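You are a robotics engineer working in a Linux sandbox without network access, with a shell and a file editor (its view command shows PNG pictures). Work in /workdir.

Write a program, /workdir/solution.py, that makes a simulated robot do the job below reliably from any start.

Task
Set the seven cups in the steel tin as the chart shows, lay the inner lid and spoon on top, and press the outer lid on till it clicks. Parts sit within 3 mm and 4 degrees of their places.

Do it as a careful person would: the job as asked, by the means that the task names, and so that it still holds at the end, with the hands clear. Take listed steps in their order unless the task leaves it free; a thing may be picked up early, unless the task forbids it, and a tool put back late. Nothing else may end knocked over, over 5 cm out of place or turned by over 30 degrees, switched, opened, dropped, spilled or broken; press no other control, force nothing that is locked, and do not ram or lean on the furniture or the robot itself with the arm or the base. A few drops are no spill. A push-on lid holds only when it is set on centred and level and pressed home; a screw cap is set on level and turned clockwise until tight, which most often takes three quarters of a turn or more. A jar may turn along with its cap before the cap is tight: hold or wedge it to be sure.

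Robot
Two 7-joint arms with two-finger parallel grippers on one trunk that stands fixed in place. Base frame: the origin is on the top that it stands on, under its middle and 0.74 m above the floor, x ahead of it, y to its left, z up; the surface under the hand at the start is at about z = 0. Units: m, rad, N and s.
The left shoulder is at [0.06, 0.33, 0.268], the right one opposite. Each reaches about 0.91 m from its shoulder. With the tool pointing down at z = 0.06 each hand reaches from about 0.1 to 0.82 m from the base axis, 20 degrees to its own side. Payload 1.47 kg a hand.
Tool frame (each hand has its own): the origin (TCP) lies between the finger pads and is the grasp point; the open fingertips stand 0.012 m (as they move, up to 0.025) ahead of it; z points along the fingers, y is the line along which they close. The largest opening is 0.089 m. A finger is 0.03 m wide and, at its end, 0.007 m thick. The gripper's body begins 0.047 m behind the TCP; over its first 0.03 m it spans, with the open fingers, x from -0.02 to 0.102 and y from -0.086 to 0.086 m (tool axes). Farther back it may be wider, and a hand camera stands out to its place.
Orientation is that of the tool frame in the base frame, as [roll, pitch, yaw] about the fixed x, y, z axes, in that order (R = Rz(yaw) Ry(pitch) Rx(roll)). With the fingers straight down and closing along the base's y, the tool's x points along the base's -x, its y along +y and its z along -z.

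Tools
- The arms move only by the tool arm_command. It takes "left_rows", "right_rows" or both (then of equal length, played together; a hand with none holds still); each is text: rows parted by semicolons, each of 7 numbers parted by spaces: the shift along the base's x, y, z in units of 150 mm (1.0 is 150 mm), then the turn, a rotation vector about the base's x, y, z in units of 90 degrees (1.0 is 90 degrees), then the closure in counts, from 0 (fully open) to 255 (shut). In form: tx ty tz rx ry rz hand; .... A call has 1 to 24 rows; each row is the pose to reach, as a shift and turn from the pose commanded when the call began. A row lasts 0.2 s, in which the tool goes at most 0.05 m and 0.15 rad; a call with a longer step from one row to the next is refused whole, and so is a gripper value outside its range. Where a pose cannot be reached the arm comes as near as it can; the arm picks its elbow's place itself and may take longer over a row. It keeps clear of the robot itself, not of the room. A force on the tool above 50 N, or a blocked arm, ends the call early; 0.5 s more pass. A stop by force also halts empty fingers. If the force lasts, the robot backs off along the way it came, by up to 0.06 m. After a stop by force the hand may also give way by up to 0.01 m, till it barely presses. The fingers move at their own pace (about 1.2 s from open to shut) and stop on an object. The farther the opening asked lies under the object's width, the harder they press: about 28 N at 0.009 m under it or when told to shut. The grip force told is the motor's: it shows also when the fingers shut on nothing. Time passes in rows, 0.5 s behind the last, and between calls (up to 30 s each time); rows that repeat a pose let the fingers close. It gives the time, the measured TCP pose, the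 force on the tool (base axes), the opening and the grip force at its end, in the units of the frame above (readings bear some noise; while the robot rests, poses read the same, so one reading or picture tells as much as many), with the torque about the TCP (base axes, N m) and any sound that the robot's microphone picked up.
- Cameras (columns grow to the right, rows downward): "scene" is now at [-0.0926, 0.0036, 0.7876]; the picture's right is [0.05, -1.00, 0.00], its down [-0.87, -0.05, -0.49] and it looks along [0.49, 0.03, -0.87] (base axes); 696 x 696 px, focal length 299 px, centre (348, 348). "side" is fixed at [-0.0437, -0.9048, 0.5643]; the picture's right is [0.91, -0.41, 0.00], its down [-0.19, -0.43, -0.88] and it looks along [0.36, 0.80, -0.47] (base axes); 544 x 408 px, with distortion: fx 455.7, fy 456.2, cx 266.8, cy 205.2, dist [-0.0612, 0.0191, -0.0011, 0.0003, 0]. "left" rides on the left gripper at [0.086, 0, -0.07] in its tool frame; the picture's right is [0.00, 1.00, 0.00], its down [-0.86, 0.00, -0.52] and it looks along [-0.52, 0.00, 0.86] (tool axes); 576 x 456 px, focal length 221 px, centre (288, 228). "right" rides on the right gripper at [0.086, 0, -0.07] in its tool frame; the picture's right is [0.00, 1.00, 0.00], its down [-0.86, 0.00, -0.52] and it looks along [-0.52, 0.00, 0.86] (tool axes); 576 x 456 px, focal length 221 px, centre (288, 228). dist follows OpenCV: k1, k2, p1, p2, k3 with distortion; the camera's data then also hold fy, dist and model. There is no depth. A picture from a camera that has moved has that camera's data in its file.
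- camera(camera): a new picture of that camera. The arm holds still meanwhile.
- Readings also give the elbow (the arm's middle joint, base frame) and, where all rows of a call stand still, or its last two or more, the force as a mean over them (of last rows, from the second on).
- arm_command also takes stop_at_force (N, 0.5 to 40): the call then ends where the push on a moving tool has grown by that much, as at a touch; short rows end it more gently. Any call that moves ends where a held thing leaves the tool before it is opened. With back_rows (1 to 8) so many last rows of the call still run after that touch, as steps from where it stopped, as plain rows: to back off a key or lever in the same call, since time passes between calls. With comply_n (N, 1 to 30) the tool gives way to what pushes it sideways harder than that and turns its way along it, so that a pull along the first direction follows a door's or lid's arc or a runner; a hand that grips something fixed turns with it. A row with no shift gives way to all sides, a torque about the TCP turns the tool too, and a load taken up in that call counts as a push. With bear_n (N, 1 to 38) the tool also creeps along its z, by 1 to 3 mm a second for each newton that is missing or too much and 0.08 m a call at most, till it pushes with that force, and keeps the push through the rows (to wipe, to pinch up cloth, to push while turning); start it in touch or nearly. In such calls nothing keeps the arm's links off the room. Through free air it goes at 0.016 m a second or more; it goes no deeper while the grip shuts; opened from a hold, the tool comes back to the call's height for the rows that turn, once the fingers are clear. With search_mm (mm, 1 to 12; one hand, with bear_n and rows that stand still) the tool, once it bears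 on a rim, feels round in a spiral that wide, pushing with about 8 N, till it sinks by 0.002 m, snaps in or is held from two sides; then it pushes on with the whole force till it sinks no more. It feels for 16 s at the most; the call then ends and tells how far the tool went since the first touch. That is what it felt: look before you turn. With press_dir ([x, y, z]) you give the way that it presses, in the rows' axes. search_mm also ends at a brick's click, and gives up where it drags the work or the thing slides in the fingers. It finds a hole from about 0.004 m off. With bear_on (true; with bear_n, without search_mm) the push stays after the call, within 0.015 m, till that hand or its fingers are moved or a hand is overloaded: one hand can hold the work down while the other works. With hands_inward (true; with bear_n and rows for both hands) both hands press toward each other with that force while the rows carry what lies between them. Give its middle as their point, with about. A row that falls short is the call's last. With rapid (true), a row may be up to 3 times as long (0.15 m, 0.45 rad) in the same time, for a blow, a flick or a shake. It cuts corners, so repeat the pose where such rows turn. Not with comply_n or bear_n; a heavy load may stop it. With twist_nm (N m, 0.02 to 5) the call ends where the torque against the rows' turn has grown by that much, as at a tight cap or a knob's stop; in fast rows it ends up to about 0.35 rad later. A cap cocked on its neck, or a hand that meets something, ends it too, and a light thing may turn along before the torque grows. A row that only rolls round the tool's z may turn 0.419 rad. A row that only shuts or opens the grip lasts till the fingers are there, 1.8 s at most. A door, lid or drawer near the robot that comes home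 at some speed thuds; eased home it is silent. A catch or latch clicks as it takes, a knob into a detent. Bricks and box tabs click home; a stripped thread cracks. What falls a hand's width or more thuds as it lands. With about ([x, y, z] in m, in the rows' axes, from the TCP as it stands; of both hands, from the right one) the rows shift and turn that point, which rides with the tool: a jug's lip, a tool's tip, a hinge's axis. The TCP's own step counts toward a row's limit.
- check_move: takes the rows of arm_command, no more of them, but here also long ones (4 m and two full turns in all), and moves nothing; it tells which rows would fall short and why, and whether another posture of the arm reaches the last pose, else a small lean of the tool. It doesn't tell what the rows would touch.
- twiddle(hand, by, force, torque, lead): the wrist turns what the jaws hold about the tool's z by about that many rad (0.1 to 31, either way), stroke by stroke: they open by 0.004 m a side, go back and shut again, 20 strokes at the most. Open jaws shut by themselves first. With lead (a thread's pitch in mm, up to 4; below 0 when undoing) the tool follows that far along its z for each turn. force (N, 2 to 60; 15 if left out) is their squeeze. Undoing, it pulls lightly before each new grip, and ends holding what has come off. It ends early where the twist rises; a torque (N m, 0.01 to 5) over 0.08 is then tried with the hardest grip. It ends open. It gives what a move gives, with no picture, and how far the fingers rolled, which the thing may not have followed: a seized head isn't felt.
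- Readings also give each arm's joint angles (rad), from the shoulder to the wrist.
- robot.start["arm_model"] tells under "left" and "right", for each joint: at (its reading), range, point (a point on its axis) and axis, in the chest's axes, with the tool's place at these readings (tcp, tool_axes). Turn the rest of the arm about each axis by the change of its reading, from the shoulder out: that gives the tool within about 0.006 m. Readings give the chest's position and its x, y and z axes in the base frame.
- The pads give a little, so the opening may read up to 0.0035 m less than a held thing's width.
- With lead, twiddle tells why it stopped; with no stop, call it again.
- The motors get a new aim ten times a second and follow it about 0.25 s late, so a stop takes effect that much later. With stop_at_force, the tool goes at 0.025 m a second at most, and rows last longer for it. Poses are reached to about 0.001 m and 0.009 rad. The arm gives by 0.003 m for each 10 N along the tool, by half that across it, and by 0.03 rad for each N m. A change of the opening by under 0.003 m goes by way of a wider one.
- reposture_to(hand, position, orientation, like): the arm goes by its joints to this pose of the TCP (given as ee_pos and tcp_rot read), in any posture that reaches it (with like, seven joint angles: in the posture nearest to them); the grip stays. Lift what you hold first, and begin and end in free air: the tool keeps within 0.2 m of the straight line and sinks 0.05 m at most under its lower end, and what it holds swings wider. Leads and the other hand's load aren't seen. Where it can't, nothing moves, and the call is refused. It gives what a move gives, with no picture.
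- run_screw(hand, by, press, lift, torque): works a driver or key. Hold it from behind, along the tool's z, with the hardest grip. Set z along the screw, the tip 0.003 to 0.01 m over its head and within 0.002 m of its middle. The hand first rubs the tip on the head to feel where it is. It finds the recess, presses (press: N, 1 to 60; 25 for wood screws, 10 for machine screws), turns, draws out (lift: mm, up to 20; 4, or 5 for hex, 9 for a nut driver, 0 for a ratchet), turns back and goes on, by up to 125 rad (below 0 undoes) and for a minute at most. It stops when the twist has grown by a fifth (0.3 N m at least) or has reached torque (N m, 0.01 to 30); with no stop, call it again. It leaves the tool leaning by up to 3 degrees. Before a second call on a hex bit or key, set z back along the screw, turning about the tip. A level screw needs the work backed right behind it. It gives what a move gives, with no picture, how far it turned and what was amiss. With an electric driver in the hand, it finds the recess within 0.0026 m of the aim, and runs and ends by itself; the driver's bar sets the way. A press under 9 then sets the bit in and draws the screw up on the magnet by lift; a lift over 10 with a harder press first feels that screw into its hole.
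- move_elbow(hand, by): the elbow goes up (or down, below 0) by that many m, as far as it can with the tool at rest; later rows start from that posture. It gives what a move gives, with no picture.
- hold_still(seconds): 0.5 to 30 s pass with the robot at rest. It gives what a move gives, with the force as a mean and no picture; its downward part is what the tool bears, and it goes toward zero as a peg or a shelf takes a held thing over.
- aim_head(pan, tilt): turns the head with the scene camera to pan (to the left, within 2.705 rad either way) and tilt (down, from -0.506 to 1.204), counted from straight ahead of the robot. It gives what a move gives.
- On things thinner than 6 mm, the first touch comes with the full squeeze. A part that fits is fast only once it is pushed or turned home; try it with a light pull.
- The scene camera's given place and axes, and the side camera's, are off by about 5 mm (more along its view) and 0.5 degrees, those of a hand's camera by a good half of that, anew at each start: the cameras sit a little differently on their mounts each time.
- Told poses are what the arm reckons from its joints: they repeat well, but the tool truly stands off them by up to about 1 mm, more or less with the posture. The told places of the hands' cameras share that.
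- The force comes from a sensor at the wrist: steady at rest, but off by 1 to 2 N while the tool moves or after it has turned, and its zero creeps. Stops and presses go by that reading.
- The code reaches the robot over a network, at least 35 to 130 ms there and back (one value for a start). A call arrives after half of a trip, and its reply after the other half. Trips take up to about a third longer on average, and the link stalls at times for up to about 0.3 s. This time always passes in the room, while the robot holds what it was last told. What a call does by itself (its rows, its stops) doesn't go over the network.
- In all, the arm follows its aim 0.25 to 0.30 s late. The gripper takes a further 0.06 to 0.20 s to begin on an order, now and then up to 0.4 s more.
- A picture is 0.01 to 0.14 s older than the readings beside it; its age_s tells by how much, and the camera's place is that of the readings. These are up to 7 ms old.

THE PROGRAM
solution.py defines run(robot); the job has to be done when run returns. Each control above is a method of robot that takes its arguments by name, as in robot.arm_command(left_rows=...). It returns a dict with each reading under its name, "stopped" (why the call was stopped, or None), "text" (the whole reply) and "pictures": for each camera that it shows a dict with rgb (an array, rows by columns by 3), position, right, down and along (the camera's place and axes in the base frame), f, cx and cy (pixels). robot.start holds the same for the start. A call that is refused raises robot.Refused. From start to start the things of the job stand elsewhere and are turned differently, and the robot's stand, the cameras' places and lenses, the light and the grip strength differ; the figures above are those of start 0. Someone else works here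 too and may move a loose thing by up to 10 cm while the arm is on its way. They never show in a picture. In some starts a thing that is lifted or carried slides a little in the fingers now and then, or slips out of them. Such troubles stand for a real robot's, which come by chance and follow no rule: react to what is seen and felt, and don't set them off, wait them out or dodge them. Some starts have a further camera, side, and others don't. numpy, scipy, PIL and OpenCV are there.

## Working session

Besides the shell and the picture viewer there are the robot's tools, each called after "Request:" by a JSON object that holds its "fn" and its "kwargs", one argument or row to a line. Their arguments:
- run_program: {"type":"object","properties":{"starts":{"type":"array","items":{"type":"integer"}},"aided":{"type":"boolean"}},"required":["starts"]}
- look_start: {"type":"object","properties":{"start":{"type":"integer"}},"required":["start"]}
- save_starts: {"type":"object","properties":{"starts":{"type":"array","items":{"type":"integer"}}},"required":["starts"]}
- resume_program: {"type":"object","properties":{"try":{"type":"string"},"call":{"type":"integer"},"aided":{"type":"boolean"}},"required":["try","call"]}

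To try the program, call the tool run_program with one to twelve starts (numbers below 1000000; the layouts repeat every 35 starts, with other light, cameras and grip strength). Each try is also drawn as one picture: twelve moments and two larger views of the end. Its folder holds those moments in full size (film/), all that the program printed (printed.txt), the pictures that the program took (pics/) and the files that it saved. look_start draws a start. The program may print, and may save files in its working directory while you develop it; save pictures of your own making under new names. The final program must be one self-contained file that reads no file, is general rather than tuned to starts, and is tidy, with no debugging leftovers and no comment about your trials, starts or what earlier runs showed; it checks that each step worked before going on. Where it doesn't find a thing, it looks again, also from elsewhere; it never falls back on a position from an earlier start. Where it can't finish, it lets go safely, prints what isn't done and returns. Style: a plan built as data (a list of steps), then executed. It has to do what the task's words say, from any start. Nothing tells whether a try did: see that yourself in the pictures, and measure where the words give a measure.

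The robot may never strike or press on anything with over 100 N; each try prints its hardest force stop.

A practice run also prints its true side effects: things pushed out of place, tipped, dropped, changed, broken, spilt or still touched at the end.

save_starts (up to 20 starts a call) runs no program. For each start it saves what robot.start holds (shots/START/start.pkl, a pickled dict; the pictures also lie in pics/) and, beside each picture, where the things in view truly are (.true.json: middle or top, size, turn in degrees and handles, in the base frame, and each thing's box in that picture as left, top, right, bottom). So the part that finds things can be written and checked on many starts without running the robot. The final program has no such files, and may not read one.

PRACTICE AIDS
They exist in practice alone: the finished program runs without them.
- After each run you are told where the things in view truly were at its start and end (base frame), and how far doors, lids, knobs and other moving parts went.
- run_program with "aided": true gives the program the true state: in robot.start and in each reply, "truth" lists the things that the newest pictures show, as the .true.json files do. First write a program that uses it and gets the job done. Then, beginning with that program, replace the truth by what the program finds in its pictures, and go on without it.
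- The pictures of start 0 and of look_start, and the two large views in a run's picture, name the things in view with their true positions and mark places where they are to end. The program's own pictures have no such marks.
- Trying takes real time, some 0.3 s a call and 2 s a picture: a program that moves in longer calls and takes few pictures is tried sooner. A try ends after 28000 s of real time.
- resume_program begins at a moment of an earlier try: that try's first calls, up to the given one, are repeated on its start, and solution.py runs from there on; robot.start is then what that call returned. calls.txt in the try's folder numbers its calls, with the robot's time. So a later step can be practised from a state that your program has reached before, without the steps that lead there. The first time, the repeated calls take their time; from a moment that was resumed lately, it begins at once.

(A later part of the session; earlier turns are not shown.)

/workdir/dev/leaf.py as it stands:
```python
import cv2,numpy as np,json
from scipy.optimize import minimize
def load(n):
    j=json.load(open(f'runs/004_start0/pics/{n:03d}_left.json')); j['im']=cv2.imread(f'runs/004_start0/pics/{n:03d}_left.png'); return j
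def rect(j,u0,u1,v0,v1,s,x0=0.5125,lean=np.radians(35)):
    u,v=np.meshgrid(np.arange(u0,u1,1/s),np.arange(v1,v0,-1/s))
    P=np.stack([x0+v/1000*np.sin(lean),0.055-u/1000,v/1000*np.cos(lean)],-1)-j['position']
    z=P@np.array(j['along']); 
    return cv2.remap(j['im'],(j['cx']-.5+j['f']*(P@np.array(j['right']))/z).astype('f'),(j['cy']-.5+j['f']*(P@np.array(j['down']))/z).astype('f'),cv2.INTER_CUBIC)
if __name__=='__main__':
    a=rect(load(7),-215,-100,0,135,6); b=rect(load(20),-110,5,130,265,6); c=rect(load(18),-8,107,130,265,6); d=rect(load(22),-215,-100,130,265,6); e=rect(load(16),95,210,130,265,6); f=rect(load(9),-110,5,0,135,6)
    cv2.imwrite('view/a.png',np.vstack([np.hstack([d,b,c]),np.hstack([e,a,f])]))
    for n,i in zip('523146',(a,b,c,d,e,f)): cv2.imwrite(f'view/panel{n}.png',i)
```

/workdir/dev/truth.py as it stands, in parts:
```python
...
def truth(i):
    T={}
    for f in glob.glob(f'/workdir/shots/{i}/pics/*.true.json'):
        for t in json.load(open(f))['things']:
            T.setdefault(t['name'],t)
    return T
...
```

```bash
cd /workdir; ls; ls dev runs; cat dev/xlib2.py; cat dev/kin0.py; cat dev/truth.py; cat dev/mont.py; cat dev/shots.py; cat dev/last.sh
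```

```text
dev
pics
runs
shots
solution.py
start0
view
dev:
col.py
e1.py
e2.py
e3.py
e4.py
e5.py
kin0.py
last.sh
leaf.py
leaf2.py
leaf3.py
mont.py
shots.py
truth.py
xlib.py
xlib2.py

runs:
003_start19
004_start0
005_start0
006_start0
007_start0
008_start0
import numpy as np, pickle, time
from scipy.spatial.transform import Rotation as Rot
np.set_printoptions(precision=4, suppress=True, linewidth=160)
BASE={'left':np.array([.06,.33]),'right':np.array([.06,-.33])}
def axes(yaw,lean=0.):
    return Rot.from_euler('yz',[lean,yaw]).as_matrix()@np.diag([1.,-1,-1])
def wrap(a): return (a+np.pi)%(2*np.pi)-np.pi
def natural(h,p,yaw,lean=0.):
    d=np.array(p[:2])-BASE[h]; az=np.arctan2(d[1],d[0]); r=np.hypot(*d)
    wr=r+0.247*np.sin(lean)-0.076*np.cos(lean); wz=p[2]+0.247*np.cos(lean)+0.076*np.sin(lean)-0.268
    a,b=np.hypot(.0525,.293),np.hypot(.0775,.3425); D=np.hypot(wr,wz)
    up=np.arctan2(wr,wz)-np.arccos(np.clip((a*a+D*D-b*b)/(2*a*D),-1,1))
    q2=up-np.arctan2(.0525,.293)
    q4=np.pi-np.arccos(np.clip((a*a+b*b-D*D)/(2*a*b),-1,1))+np.arctan2(.0525,.293)+np.arctan2(.0775,.3425)
    s=-1 if h=='left' else 1
    return [float(v) for v in (s*az,q2,0,q4,0,np.pi+lean-q2-q4,s*wrap(az-yaw))]
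class X:
    def __init__(s,robot):
        s.r=robot; s.last=robot.start; s.grip={'left':0,'right':0}; s.cmd={h:s.pose(h) for h in BASE}
    def pose(s,h):
        return np.array(s.last[h+'_ee_pos']),Rot.from_euler('xyz',s.last[h+'_tcp_rot']).as_matrix()
    def q(s,h): return np.array(s.last[h+'_joint angles'])
    def F(s,h): return np.array(s.last[h+'_wrist_force'])
    def follow(s,h,poses,grip=None,**kw):
        if grip is not None: s.grip[h]=grip
        for i in range(0,len(poses),24):
            p0,R0=s.cmd[h]
            rows=';'.join(' '.join(f'{v:.5f}' for v in [*((p-p0)/.15),*(Rot.from_matrix(R@R0.T).as_rotvec()/(np.pi/2))])+f' {s.grip[h]}' for p,R in poses[i:i+24])
            s.last=s.r.arm_command(**{h+'_rows':rows},**kw)
            s.cmd[h]=poses[i:i+24][-1]
            e=np.linalg.norm(s.pose(h)[0]-s.cmd[h][0])
            if s.last['stopped'] or e>0.004 or 'bear_n' in kw:
                s.cmd[h]=s.pose(h)
                if not kw: print('SHORT/STOP',h,e,s.last['stopped'],[l for l in s.last['text'].split('\n') if 'short' in l])
                return False
        return True
    def line(s,h,p,R=None,step=0.04,astep=0.13,**kw):
        p0,R0=s.cmd[h]; R=R0 if R is None else R; d=np.array(p)-p0; w=Rot.from_matrix(R@R0.T).as_rotvec()
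        n=max(1,int(np.ceil(max(np.linalg.norm(d)/step,np.linalg.norm(w)/astep))))
        return s.follow(h,[(p0+d*k/n,Rot.from_rotvec(w*k/n).as_matrix()@R0) for k in range(1,n+1)],**kw)
    def polar(s,h,p,R):
        d=np.array(p[:2])-BASE[h]; az=np.arctan2(d[1],d[0]); yaw=np.arctan2(R[0,1],-R[1,1]); 
        return np.array([np.hypot(*d),az,p[2],wrap(yaw-az),np.arcsin(-R[2,0])])
    def arc(s,h,p,yaw,lean=0.,**kw):
        a=s.polar(h,*s.cmd[h]); b=s.polar(h,p,axes(yaw,lean)); d=b-a
        n=max(1,int(np.ceil(max(np.linalg.norm([d[0],d[1]*max(a[0],b[0]),d[2]])/0.04,np.hypot(d[3]+d[1],d[4])/0.13))))
        P=[]
        for k in range(1,n+1):
            r,az,z,j,l=a+d*k/n; P.append((np.r_[BASE[h]+r*np.array([np.cos(az),np.sin(az)]),z],axes(az+j,l)))
        return s.follow(h,P,**kw)
    def repo(s,h,p,yaw,lean=0.):
        R=axes(yaw,lean); q=natural(h,p,yaw,lean)
        s.last=s.r.reposture_to(hand=h,position=[float(v) for v in p],orientation=[float(v) for v in Rot.from_matrix(R).as_euler('xyz')],like=q)
        s.cmd[h]=(np.array(p,float),R); print('repo',np.array(q),s.q(h),s.err(h))
    def err(s,h):
        p,R=s.pose(h); return np.r_[(p-s.cmd[h][0])*1000,Rot.from_matrix(R@s.cmd[h][1].T).as_rotvec()*1000].round(1)
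    def hand(s,h,g):
        s.follow(h,[s.cmd[h]],grip=g); return s.last[h+'_gripper_width'],s.last[h+'_gripper_force']
    def still(s,t=0.5): s.last=s.r.hold_still(seconds=t)
    def shot(s,cam,tag):
        r=s.r.camera(camera=cam); r=dict(r); r['state']={k:v for k,v in s.last.items() if k not in('pictures','text')}
        pickle.dump(r,open(f'shot_{tag}.pkl','wb'))
        return r
def thing(r,name):
    for t in r['truth']:
        if t['name']==name: return t
import numpy as np
from scipy.spatial.transform import Rotation as Rot
def rot(a,t):
    K=np.array([[0,-a[2],a[1]],[a[2],0,-a[0]],[-a[1],a[0],0]]); return np.eye(3)+np.sin(t)*K+(1-np.cos(t))*K@K
class Kin:
    def __init__(s,m,chest):
        s.at=np.array(m['at']); s.lim=np.array(m['range']); s.pt=np.array(m['point'])+chest; s.ax=np.array(m['axis']); s.ax/=np.linalg.norm(s.ax,axis=1)[:,None]
        s.tcp=np.array(m['tcp'])+chest; s.R=np.array(m['tool_axes']).T
    def fk(s,q):
        R=np.eye(3); t=np.zeros(3); P=[];A=[]
        for i in range(7):
            P.append(R@s.pt[i]+t); A.append(R@s.ax[i])
            Ri=rot(s.ax[i],q[i]-s.at[i]); t=t+R@(s.pt[i]-Ri@s.pt[i]); R=R@Ri
        return R@s.tcp+t,R@s.R,np.array(P),np.array(A)
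    def ik(s,p,R,q0,n=100,fix=()):
        q=np.array(q0,float)
        for _ in range(n):
            x,Rx,P,A=s.fk(q); e=np.r_[p-x,0.3*Rot.from_matrix(R@Rx.T).as_rotvec()]
            if np.linalg.norm(e)<1e-5: return q
            J=np.vstack([np.cross(A,x-P).T,0.3*A.T])
            for k in fix: J[:,k]=0
            dq=J.T@np.linalg.solve(J@J.T+1e-4*np.eye(6),e); dq*=min(1,0.4/np.abs(dq).max())
            q=np.clip(q+dq,s.lim[:,0],s.lim[:,1])
        return None
import json,glob,pickle
def truth(i):
    T={}
    for f in glob.glob(f'/workdir/shots/{i}/pics/*.true.json'):
        for t in json.load(open(f))['things']:
            T.setdefault(t['name'],t)
    return T
def start(i): return pickle.load(open(f'/workdir/shots/{i}/start.pkl','rb'))
import sys,cv2,numpy as np
def mont(ims,out,cols=3,scale=1):
    ims=[cv2.imread(i) if isinstance(i,str) else i for i in ims]
    h=max(i.shape[0] for i in ims); w=max(i.shape[1] for i in ims)
    ims=[cv2.copyMakeBorder(i,0,h-i.shape[0],0,w-i.shape[1],0) for i in ims]
    while len(ims)%cols: ims.append(ims[0]*0)
    m=np.vstack([np.hstack(ims[j:j+cols]) for j in range(0,len(ims),cols)])
    if scale!=1: m=cv2.resize(m,None,fx=scale,fy=scale,interpolation=cv2.INTER_CUBIC if scale>1 else cv2.INTER_AREA)
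    cv2.imwrite(out,m)
if __name__=='__main__': mont(sys.argv[4:],sys.argv[1],int(sys.argv[2]),float(sys.argv[3]))
import sys,pickle,cv2; sys.path.insert(0,'/workdir/dev')
from mont import mont
ims=[]
for t in sys.argv[3:]:
    r=pickle.load(open(f'shot_{t}.pkl','rb')); im=list(r['pictures'].values())[0]['rgb'][...,::-1].copy(); cv2.putText(im,t,(5,20),0,.6,(0,255,255),2); ims.append(im)
mont(ims,'/workdir/view/a.png',int(sys.argv[1]),float(sys.argv[2]))
ls -d /workdir/runs/*/ | tail -${1:-1}
```

```bash
cd /workdir; cat dev/e4.py; cat dev/e5.py; cat shots/0/pics/000_scene.true.json | head -c 3000
```

```text
def cnt(w): return int(np.clip(round(255*(1-w/0.0888)),0,255))
def tr(x,name):
    t=thing(x.r.camera(camera='scene'),name); print('   truth',name,t['centre'],t['yaw'],t['tilt'],t['foot_top_z']); return np.array(t['centre'])
def run(robot):
    x=X(robot); S=robot.start; T={t['name']:t for t in S['truth']}
    tin=np.array(T['steel spice tin']['centre'][:2])
    x.repo('right',[0.36,-0.40,0.3],0.5); x.repo('left',[0.33,0.45,0.3],0)
    h='right'
    for i,(yaw,z,off) in enumerate([(0,.15,.03),(1.2,.15,.03),(2.4,.15,.03),(-0.9,.15,.03),(0,.26,0.0),(0,.10,.06)]):
        x.arc(h,[*(tin-off*np.array([np.cos(yaw),np.sin(yaw)])),z],yaw); x.shot(h,f'cal{i}')
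    x.arc(h,[.3,-.15,.16],0)
    slots={'turmeric':None,'chili':0,'coriander':-60,'mustard seed':-120,'cardamom':180,'cumin':120,'salt':60}
    yaws={'turmeric':0,'chili':0,'coriander':1.57,'mustard seed':0,'cardamom':0,'cumin':0,'salt':0}
    for n,a in slots.items():
        p=np.array(T[n+' cup']['centre'][:2]); k=n[:4]; h='right'
        if n=='salt':
            x.arc(h,[.3,-.25,.16],0); x.repo(h,[.3,-.25,.16],0)
            yaw=0.25; lean=0.5; zt=axes(yaw,lean)[:,2]; g=np.r_[p,0.027]-zt*0.0
            x.hand(h,cnt(.078)); x.arc(h,g-zt*0.12,yaw,lean); print('lean',x.q(h),x.err(h)); x.shot(h,'lean0')
            x.line(h,g-zt*0.06);x.shot(h,'lean1'); x.line(h,g-zt*.008,step=.01); print(x.q(h),x.err(h)); print(x.hand(h,255)); x.shot(h,'lean2')
            g=g-zt*.008; x.line(h,g+[0,0,.02],step=.01); x.shot(h,'lean3'); tr(x,'salt cup')
            q=np.array([0.31,-0.30]); x.line(h,g+np.r_[q-p,.02]); x.line(h,g+np.r_[q-p,0.004],step=.01);x.line(h,g+np.r_[q-p,-0.003],step=.002,stop_at_force=3); x.hand(h,cnt(.078)); x.line(h,x.cmd[h][0]+[0,0,.1])
            p=tr(x,'salt cup')[:2]; x.arc(h,[*p,.15],0); x.repo(h,[*p,.15],0)
        x.grip[h]=cnt(.075)
        x.arc(h,[*p,0.14],yaws[n]); x.shot(h,k+'_a')
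        x.line(h,[*p,0.075]); x.shot(h,k+'_b')
        x.line(h,[*p,0.0496],step=0.01); print(n,'err',x.err(h),x.hand(h,255),x.F(h)); x.shot(h,k+'_c')
        x.line(h,[*p,0.125],step=0.02); x.still(); print('  lifted',x.F(h),x.last[h+'_gripper_width'])
        s=tin+(0 if a is None else 0.0595*np.array([np.cos(np.radians(a)),np.sin(np.radians(a))]))
        yaw=0.8 if a is None else np.radians(a)
        az=np.arctan2(*(s-BASE[h])[::-1])
        if abs(wrap(yaw+np.pi-az))<2.2: yaw+=np.pi
        x.arc(h,[*s,0.125],yaw,step=None) if False else x.arc(h,[*s,0.125],yaw)
        x.shot(h,k+'_d'); print('  hover',x.err(h),x.q(h)); tr(x,n+' cup')
        x.line(h,[*s,0.095],step=0.015); x.shot(h,k+'_e')
        x.line(h,[*s,0.048],step=0.004,stop_at_force=3); print('  down',x.pose(h)[0],x.F(h),x.last['stopped']); tr(x,n+' cup')
        x.line(h,x.cmd[h][0]+[0,0,.001]); x.hand(h,cnt(.063)); print('  ',x.last[h+'_gripper_width'],[l for l in x.last['text'].split('\n') if 'sound' in l.lower() or 'hear' in l])
        x.line(h,[*s,0.14],step=0.02); x.shot(h,k+'_f'); tr(x,n+' cup')
    x.arc(h,[*(tin-[.03,0]),0.14],0); x.shot(h,'full'); x.arc(h,[0.3,-0.5,0.25],0)
    print([(t['name'],t['centre'],t['tilt']) for t in robot.camera(camera='scene')['truth'] if 'cup' in t['name'] or 'tin' in t['name']])
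def cnt(w): return int(np.clip(round(255*(1-w/0.0888)),0,255))
def tr(x,name):
    t=thing(x.r.camera(camera='scene'),name); print('   truth',name,t and (t['centre'],t['yaw'],t['tilt'],t['foot_top_z'])); return t and np.array(t['centre'])
def extra(x): return [l for l in x.last['text'].split('\n') if not l.startswith(('left_','right_','chest','head','time'))]
def run(robot):
    x=X(robot); tin=np.array([.206,-.064]); h='left'
    p=np.array([.405,.454]); x.grip[h]=cnt(.05)
    x.arc(h,[*p,.16],0); x.shot(h,'in_a'); x.arc(h,[*p,.09],0); x.shot(h,'in_b'); x.line(h,[*p,.045]); x.hand(h,cnt(.036))
    x.line(h,[*p,.02],step=.002,stop_at_force=3); print('inner surface',x.pose(h)[0][2]-.0246); x.line(h,[*p,.0323]); print(x.hand(h,255)); x.shot(h,'in_c')
    x.line(h,[*p,.115],step=.02); x.still(); print(x.F(h)); x.shot(h,'in_d'); x.arc(h,[*tin,.115],-0.5); x.shot(h,'in_e'); tr(x,'inner lid')
    x.line(h,[*tin,.10]); x.line(h,[*tin,.06],step=.003,stop_at_force=3); print(x.pose(h)[0],extra(x)); tr(x,'inner lid'); x.shot(h,'in_f'); x.hand(h,cnt(.04)); x.line(h,[*tin,.15]); x.shot(h,'in_g'); tr(x,'inner lid')
    a=np.radians(-80); u=np.array([np.cos(a),np.sin(a)]); b=np.array([.403,.152])-.0225*u
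    x.grip[h]=cnt(.045); x.arc(h,[*b,.15],a); x.shot(h,'sp_a'); x.line(h,[*b,.07]); x.shot(h,'sp_b'); x.line(h,[*b,.028],step=.01); print(x.hand(h,255)); x.shot(h,'sp_c')
    x.line(h,[*b,.115],step=.02); x.shot(h,'sp_d'); tr(x,'brass spoon')
    s=tin+[-.0495,.0225]; x.arc(h,[*s,.115],-np.pi/2); x.shot(h,'sp_e'); x.line(h,[*s,.085]); x.shot(h,'sp_f'); x.line(h,[*s,.06],step=.002,stop_at_force=2); print(x.pose(h)[0],extra(x)); tr(x,'brass spoon')
    x.hand(h,cnt(.036)); x.line(h,[*s,.14]); x.shot(h,'sp_g'); tr(x,'brass spoon'); x.line(h,[*(s+[0.02,0.03]),.11]); x.shot(h,'sp_h')
    p=np.array([.233,.213]); x.grip[h]=cnt(.05)
    x.arc(h,[.3,.1,.16],-.5); x.arc('left',[.35,.45,.25],0); h='right'; x.grip[h]=cnt(.05)
    x.arc(h,[*p,.16],0.8); x.shot(h,'out_a'); x.line(h,[*p,.10]); x.shot(h,'out_b'); x.line(h,[*p,.06]); x.hand(h,cnt(.04))
    x.line(h,[*p,.03],step=.002,stop_at_force=3); print('outer surface',x.pose(h)[0][2]-.0244); x.line(h,x.cmd[h][0]+[0,0,.003]); print(x.pose(h)[0],x.hand(h,255)); x.shot(h,'out_c')
    x.line(h,[*p,.13],step=.02); x.still(); print(x.F(h)); x.shot(h,'out_d'); x.arc(h,[*tin,.13],0.8); x.shot(h,'out_e'); tr(x,'outer lid')
    x.line(h,[*tin,.09],step=.002,stop_at_force=3); print(x.pose(h)[0],extra(x)); tr(x,'outer lid'); x.shot(h,'out_f')
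    for f in (8,15,22,30,38):
        x.follow(h,[x.cmd[h]]*6,bear_n=f); print(f,x.pose(h)[0],x.F(h),extra(x),{k:v for k,v in x.last.items() if 'sound' in k or 'hear' in k}); tr(x,'outer lid')
    x.hand(h,cnt(.045)); x.line(h,[*tin,.18]); x.shot(h,'out_g'); tr(x,'outer lid'); x.shot('side','side')
{"time_s": 0.0, "things": [{"name": "steel spice tin", "centre": [0.206, -0.064, 0.032], "size": [0.185, 0.185, 0.063], "yaw": -94.0, "tilt": 0, "foot_top_z": [0.0, 0.063], "box": [344, 355, 414, 427]}, {"name": "turmeric cup", "centre": [0.383, -0.373, 0.018], "size": [0.057, 0.057, 0.036], "yaw": 72.0, "tilt": 0, "foot_top_z": [0.0, 0.036], "box": [470, 330, 493, 352]}, {"name": "chili cup", "centre": [0.27, -0.463, 0.018], "size": [0.057, 0.057, 0.036], "yaw": 83.0, "tilt": 0, "foot_top_z": [0.0, 0.036]}, {"name": "coriander cup", "centre": [0.387, -0.115, 0.018], "size": [0.057, 0.057, 0.036], "yaw": -74.0, "tilt": 0, "foot_top_z": [0.0, 0.036], "box": [385, 326, 405, 347]}, {"name": "mustard seed cup", "centre": [0.395, -0.282, 0.018], "size": [0.057, 0.057, 0.036], "yaw": -111.0, "tilt": 0, "foot_top_z": [0.0, 0.036], "box": [439, 326, 461, 347]}, {"name": "cardamom cup", "centre": [0.252, -0.282, 0.018], "size": [0.057, 0.057, 0.036], "yaw": -81.0, "tilt": 0, "foot_top_z": [0.0, 0.036], "box": [444, 369, 468, 392]}, {"name": "cumin cup", "centre": [0.391, -0.485, 0.018], "size": [0.057, 0.057, 0.036], "yaw": 17.0, "tilt": 0, "foot_top_z": [0.0, 0.036], "box": [506, 330, 531, 351]}, {"name": "salt cup", "centre": [0.126, -0.221, 0.018], "size": [0.057, 0.057, 0.036], "yaw": -51.0, "tilt": 0, "foot_top_z": [0.0, 0.036], "box": [426, 412, 451, 436]}, {"name": "inner lid", "centre": [0.405, 0.454, 0.01], "size": [0.175, 0.175, 0.019], "yaw": -62.0, "tilt": 0, "foot_top_z":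 [0.0, 0.019], "box": [183, 304, 241, 351]}, {"name": "brass spoon", "centre": [0.403, 0.152, 0.007], "size": [0.072, 0.027, 0.013], "yaw": -80.0, "tilt": 0, "foot_top_z": [0.0, 0.013], "box": [296, 326, 320, 335]}, {"name": "outer lid", "centre": [0.233, 0.213, 0.018], "size": [0.194, 0.194, 0.035], "yaw": -88.0, "tilt": 0, "foot_top_z": [0.0, 0.035], "box": [245, 350, 314, 414]}, {"name": "spice chart", "centre": [0.596, -0.324, 0.133], "size": [0.27, 0.193, 0.265], "yaw": -85.0, "tilt": 0, "foot_top_z": [0.0, 0.265], "box": [411, 209, 526, 313]}, {"name": "leaflet", "centre": [0.609, 0.055, 0.133], "size": [0.42, 0.193, 0.265], "yaw": -90.0, "tilt": 0, "foot_top_z": [0.0, 0.265], "box": [268, 200, 419, 307]}]}
```

View /workdir/start0/pics/000_scene.png

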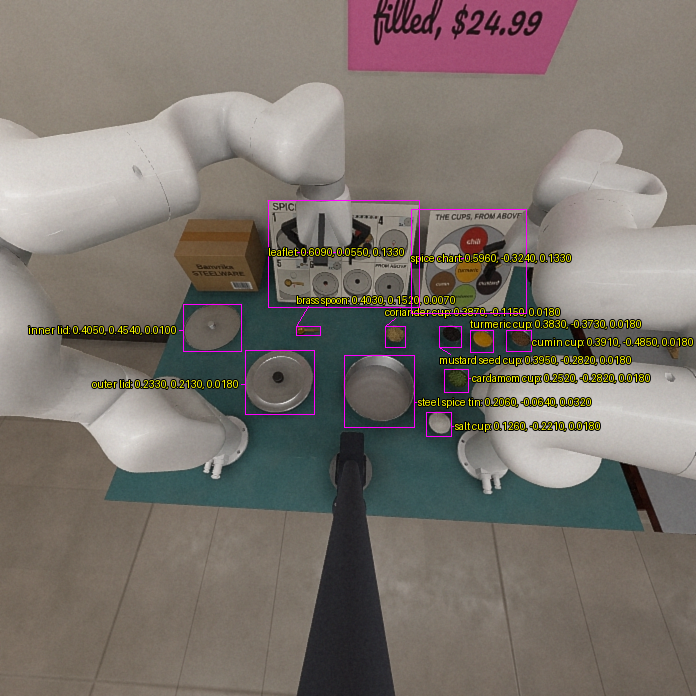

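```bash
cd /workdir; ls runs/008_start0 runs/008_start0/film view | head -100; cat runs/008_start0/calls.txt | tail -20; cat dev/leaf3.py
```

```text
runs/008_start0:
calls.txt
film
film.png
pics
printed.txt
shot_in_a.pkl
shot_in_b.pkl
shot_in_c.pkl
shot_in_d.pkl
shot_in_e.pkl
shot_in_f.pkl
shot_in_g.pkl
shot_out_a.pkl
shot_out_b.pkl
shot_out_c.pkl
shot_out_d.pkl
shot_out_e.pkl
shot_out_f.pkl
shot_out_g.pkl
shot_side.pkl
shot_sp_a.pkl
shot_sp_b.pkl
shot_sp_c.pkl
shot_sp_d.pkl
shot_sp_e.pkl
shot_sp_f.pkl
shot_sp_g.pkl
shot_sp_h.pkl
solution.py

runs/008_start0/film:
00_0s.png
01_28s.png
02_57s.png
03_81s.png
04_106s.png
05_133s.png
06_175s.png
07_214s.png
08_234s.png
09_271s.png
10_284s.png
11_292s.png

view:
a.png
b.png
p2.png
p3.png
p5.png
panel1.png
panel2.png
panel3.png
panel4.png
panel5.png
panel6.png
panels.pkl
scenes0.png
scenes1.png
scenes2.png
252 273.6 s camera
253 273.7 s camera
254 278.5 s arm_command
255 278.6 s camera
256 278.7 s camera
257 280.5 s arm_command
258 280.5 s camera
259 282.4 s arm_command
260 282.4 s camera
261 284.2 s arm_command
262 284.3 s camera
263 286.1 s arm_command
264 286.2 s camera
265 288.0 s arm_command
266 288.1 s camera
267 290.1 s arm_command
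268 291.3 s arm_command
269 291.4 s camera
270 291.4 s camera
271 291.5 s camera
import sys; sys.path.insert(0,'dev')
from leaf import *
from scipy.ndimage import map_coordinates, gaussian_filter
def fitline(g,p,q,w=7,edge=False):
    p,q=np.array(p,float),np.array(q,float); d=(q-p)/np.linalg.norm(q-p); n=np.array([-d[1],d[0]]); pts=[]
    for t in np.linspace(.03,.97,60):
        c=p+(q-p)*t; o=np.arange(-w,w+.1,.25); v=map_coordinates(g,[c[1]+o*n[1],c[0]+o*n[0]],order=1); pts.append(c+o[v.argmin()]*n)
    vx,vy,x,y=cv2.fitLine(np.array(pts,'f'),cv2.DIST_L1,0,.01,.01).ravel(); return np.cross([x,y,1],[x+vx,y+vy,1])
out=[]
for name,n,box,c in (('5',7,(-215,-90,0,150),[(82,19),(708,21),(686,818),(104,818)]),('2',20,(-110,15,130,300),[(33,100),(703,96),(684,950),(58,951)]),('3',18,(-8,117,130,300),[(19,100),(693,97),(678,948),(47,952)])):
    im=rect(load(n),*box,6); g=gaussian_filter(im.mean(2),1.5)
    if name!='5':
        cv2.imwrite(f'view/p{name}.png',im)
        prof=g[20:140,300:420].mean(1); y=20+prof.argmin(); 
    L=[fitline(g,c[i],c[(i+1)%4],w=4 if i else 4) for i in range(4)]
    C=np.array([np.cross(L[i-1],L[i]) for i in range(4)]); C=C[:,:2]/C[:,2:]; print(C)
    H=cv2.getPerspectiveTransform(C.astype('f'),np.float32([(10,10),(670,10),(670,868),(10,868)])); o=cv2.warpPerspective(im,H,(680,880),flags=cv2.INTER_CUBIC); out.append(o); cv2.imwrite(f'view/p{name}.png',o)
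cv2.imwrite('view/a.png',np.hstack(out))

from scipy.signal import find_peaks
def prof(im,x=None,y=None,a=0,b=None,w=4):
    g=gaussian_filter(im.mean(2),1.2); v=g[:,x-w:x+w+1].mean(1) if x else g[y-w:y+w+1].mean(0)
    k=find_peaks(-v,prominence=4)[0]; return [int(i) for i in k]
print('p5 x340',prof(out[0],x=340)); print('p2 x340',prof(out[1],x=340)); print('p3 x340',prof(out[2],x=340))
```

View /workdir/runs/008_start0/film.png

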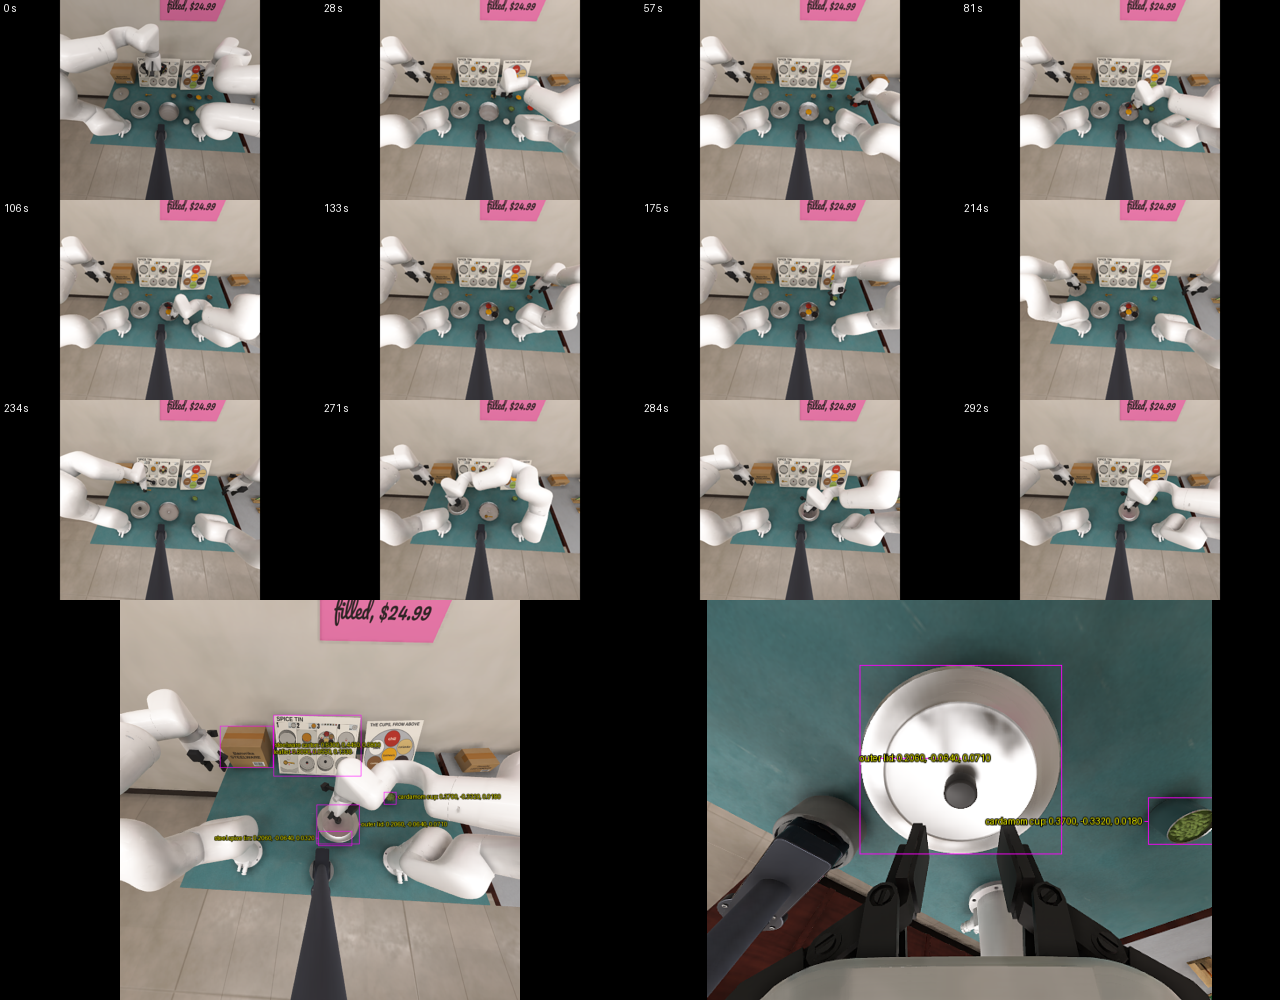

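View /workdir/view/p5.png

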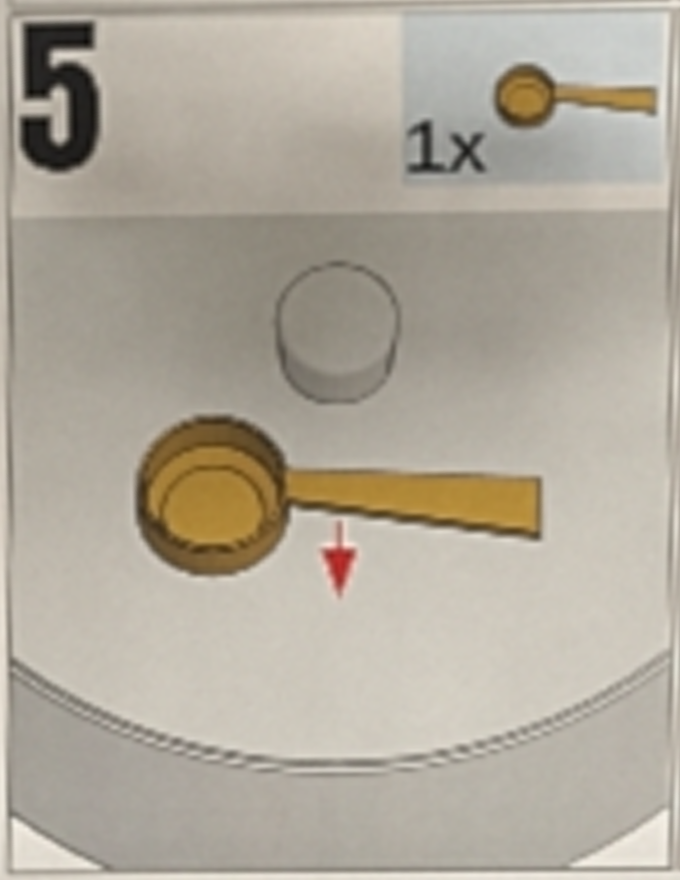

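```bash
cd /workdir; cat > dev/tab.py <<'E'
import sys; sys.path.insert(0,'/workdir/dev')
from truth import *
import numpy as np
names=['steel spice tin','turmeric cup','chili cup','coriander cup','mustard seed cup','cardamom cup','cumin cup','salt cup','inner lid','brass spoon','outer lid','spice chart','leaflet','steelware carton']
allnames=set()
for i in range(35):
    T=truth(i); allnames|=set(T)
    s=f'{i:2d} '
    for n in names:
        if n in T:
            t=T[n]; s+=f"{t['centre'][0]*100:3.0f},{t['centre'][1]*100:3.0f}"+(f"/{t['yaw']:4.0f}" if n in('steel spice tin','spice chart','leaflet','brass spoon') else '')+'|'
        else: s+='   --  |'
    print(s)
print(allnames)
E
python dev/tab.py
```

```text
 0  21, -6/ -94| 38,-37| 27,-46| 39,-12| 40,-28| 25,-28| 39,-48| 13,-22| 40, 45| 40, 15/ -80| 23, 21| 60,-32/ -85| 61,  6/ -90|   --  |
 1  38, -7/  91| 27,-26| 17,-20| 23,-44| 37,-25| 14, -6| 34,-42|  8,-19| 35, 44| 44, 14/ 164| 25, 18| 60,-35/ -87| 61,  6/ -88|   --  |
 2  28,-16/ -98| 35,-45| 25,-34|  5,-44| 23,-60| 43,-34| 43,-20| 43,-57| 34, 34| 46,-10/-125| 33,  8|   --  | 61, -6/ -90|   --  |
 3  29, 13/  -4| 36,-21| 24,-37| 15,-23| 30, -8| 17, -8| 42, -4| 40,-34| 27, 60| 44, 21/ -60| 28, 34| 61,-18/ -90| 60, 22/ -87| 63, 60|
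 4  28,  5/ -82| 12,-14| 36,-40| 40,-14| 19,-26| 23,-12| 45, 10| 27,-31| 36, 55| 39, 28/ -38| 23, 30| 61,-22/ -90| 61, 14/ -89| 63, 55|
 5  20, -3/-172| 34,-44| 41,-34| 31,-24| 22,-31| 37, -6| 41,-23| 14,-18| 24, 49| 40,  5/  37| 31, 23| 62,-24/ -90| 62, 16/ -90|   --  |
 6  28,-25/ -95| 32,-41| 43,-68| 17,-41| 33,-50| 14,-53| 44,-43| 22,-60| 33, 24| 43,-16/-116| 22, -2|   --  | 62,-14/ -90| 63, 24|
 7  26, -3/ -92| 35,-31| 40,-47| 13,-19| 30,-48| 19,-40| 39,-22| 31,-40| 36, 44| 43,  6/  30| 25, 22| 61,-32/ -90| 60,  7/ -92|   --  |
 8  28,-13/ -87| 30,-52| 18,-42| 49,-31| 43,-49|  8,-21| 36,-40| 27,-30| 36, 32| 41,-11/ -75| 27, 10| 59,-51/ -87| 58, -2/ -86|   --  |
 9  21,  1/  21| 38,-49| 23,-41|  6,-22| 26,-17| 20,-30| 35,-34| 40,-17| 27, 48| 41, 14/  -1| 24, 24| 55,-29/ -91| 56, 12/ -90| 58, 50|
10  30, -2/ -85| 41,-34| 21,-48| 22,-26| 37,-50| 31,-21| 42,-23| 28,-39| 37, 46| 45,  4/ 140| 26, 21| 61,-32/ -90| 61,  7/ -89|   --  |
11  28,  2/ -88| 43,-26| 18,-31| 13,-16| 45, -1| 27,-24| 38,-17| 20,-44| 36, 50| 45, 35/ 170| 22, 23| 61,-28/ -90| 61,  9/ -91| 63, 50|
12  29,  9/ -87| 42,-33| 44, -2| 15, -7| 26, -9| 10,-19| 41,-18| 31,-19| 34, 55| 38, 27/ -98| 25, 30| 61,-22/ -90| 60, 21/ -89| 63, 55|
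13  30, -4/ -90| 45,-35| 28,-43|  9,-12| 27,-20| 25,-32|  7,-21| 36,-33| 37, 44| 45,-15/   4| 34, 19| 62,-32/ -91| 61, 10/ -89| 63, 44|
14  30,-26/ -89| 34,-67| 16,-47| 12,-58| 35,-53| 45,-40| 46,-27| 45,-53| 34, 24| 39,  1/ 100| 24, -1|   --  | 61,-14/ -90|   --  |
15  23,  4/ -24| 38,-27| 33,-17|  6,-23| 40,-37| 41, -7| 15,-16| 30,-31| 26, 53| 39, 19/ -93| 25, 29| 56,-22/ -90| 54, 21/ -91| 58, 55|
16  27,  7/ -89| 14,-23| 29,-41| 27,-10| 17,-10| 36,-16| 43, -6| 40,-39| 39, 55| 44, 12/-131| 27, 32| 60,-23/ -92| 60, 16/ -89| 63, 55|
17  27, 14/ -94| 32,-29| 44,-25| 33, -7| 15, -2| 44,  5| 44, -8| 13,-16| 39, 61| 44, 30/-114| 28, 37| 61,-12/ -90| 61, 24/ -90| 63, 64|
18  27, 16/ 172| 35,-36| 36,-25| 36,-12| 20,-31| 14,-16| 35, -3| 12, -6| 32, 66| 44, 30/  -6| 28, 41| 61,-16/ -90| 61, 27/ -90|   --  |
19  33, 12/-136| 15,-11|  2, 18| 29, -5| 15,  3| -3,-23| 10,-21|  2,-12| 75, 40| 56, 15/  57| 47, 34| 31,-35/-134| 61, -3/-133|   --  |
20  28, -4/ -91| 41,-28| 31,-24|  7,-12| 19,-26| 33,-52| 44,-10| 30,-36| 38, 43| 46,  6/ -99| 26, 18| 61,-32/ -90| 61,  4/ -91| 63, 44|
21  21, -7/   2| 44,-19| 29,-48| 26,-22| 35,-23| 30,-35| 16,-24| 18,-37| 37, 41| 41,-10/-141| 22, 17| 56,-41/-101| 60,  6/ -91|   --  |
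22  22,-12/ -93| 31,-38| 41,-14| 39,  1| 18,-31| 35,-49| 38,-24| 18,-48| 25, 37| 38, 17/  34| 22, 13| 53,-40/ -90| 57,  0/ -90| 58, 40|
23  29,  5/ -90| 10,-16| 36,-22| 22,-13| 33,-13| 44,-34| 45,  2| 26,-25| 22, 54| 42, 37/ -38| 24, 29| 61,-29/ -90| 61, 16/ -89| 63, 55|
24  24, -7/ 115| 34,-47| 20,-40| 20,-27| 45, -2| 42,-25| 39,-36| 29,-28| 34, 44| 44, 16/   5| 29, 19| 61,-33/ -91| 61,  6/ -90| 63, 44|
25  35, -8/  20| 39,-26| 33,-36| 18,-17| 14, -5| 12,-44| 18,-26| 36,-47| 31, 42| 47, 16/ -68| 27, 18| 61,-32/ -90| 61,  6/ -91|   --  |
26  23, -1/   6| 45,  1| 40,-14| 45,-25| 23,-43| 23,-22| 33,-24| 36,-47| 40, 49| 45, 27/ -92| 26, 24| 60,-34/ -90| 60, 12/ -94|   --  |
27  24,  7/ 180| 42,-14| 34,-26| 16,-12| 44, -1| 22,-36| 45,-28| 30,-15| 32, 54| 44,  9/ 159| 34, 28| 61,-23/ -91| 61, 16/ -90|   --  |
28  14,-15/ -89| 32,-22| 42,-55| 43,-45| 21,-30| 34,-32| 25,-41| 23,-56| 30, 34| 45, 17/  88| 21,  9|   --  | 60, -3/ -86|   --  |
29  26,  7/ -99| 22,-34| 16,-12| 31,-12| 44, -8| 13,-22| 42,-22| 29,-22| 40, 58| 46, 18/  80| 27, 33| 61,-22/ -90| 61, 17/ -89| 63, 55|
30  30, -3/ -88| 15,-45| 26,-28| 11, -8| 43,-22|  8,-20| 34,-40| 46,-38| 23, 42| 41, 33/  90| 31, 18| 61,-34/ -90| 61,  6/ -90| 63, 44|
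31  24, -8/ -91| 37,-39| 37,-57|  7,-18| 23,-25| 27,-37| 33,-24| 18,-46| 26, 37| 41, 30/-175| 26, 14| 56,-37/ -91| 54,  4/ -96|   --  |
32  30,  6/ -90| 44,-39| 37,-25| 24,-36| 14, 12| 35,-15| 16,-20| 12, -1| 34, 54| 44,  4/-108| 31, 27| 61,-22/ -90| 60, 14/ -90| 63, 55|
33  25,  0/ -90| 29,-36| 39,-48| 10,  6|  6,-15| 20,-33| 36,-18| 25,-20| 27, 50| 40, -8/ -20| 25, 24| 56,-28/ -93| 55, 10/ -91|   --  |
34  28,-13/ 174| 29,-47| 41,-45| 28,-32| 19,-61|  8,-48| 44,-22| 19,-40| 34, 34| 42,-10/  90| 24, 10| 60,-40/ -91| 61, -3/ -90|   --  |
{'chili cup', 'cardamom cup', 'mustard seed cup', 'spice chart', 'steelware carton', 'coriander cup', 'leaflet', 'orange panel', 'brass spoon', 'turmeric cup', 'salt cup', 'cumin cup', 'outer lid', 'steel spice tin', 'inner lid'}
```

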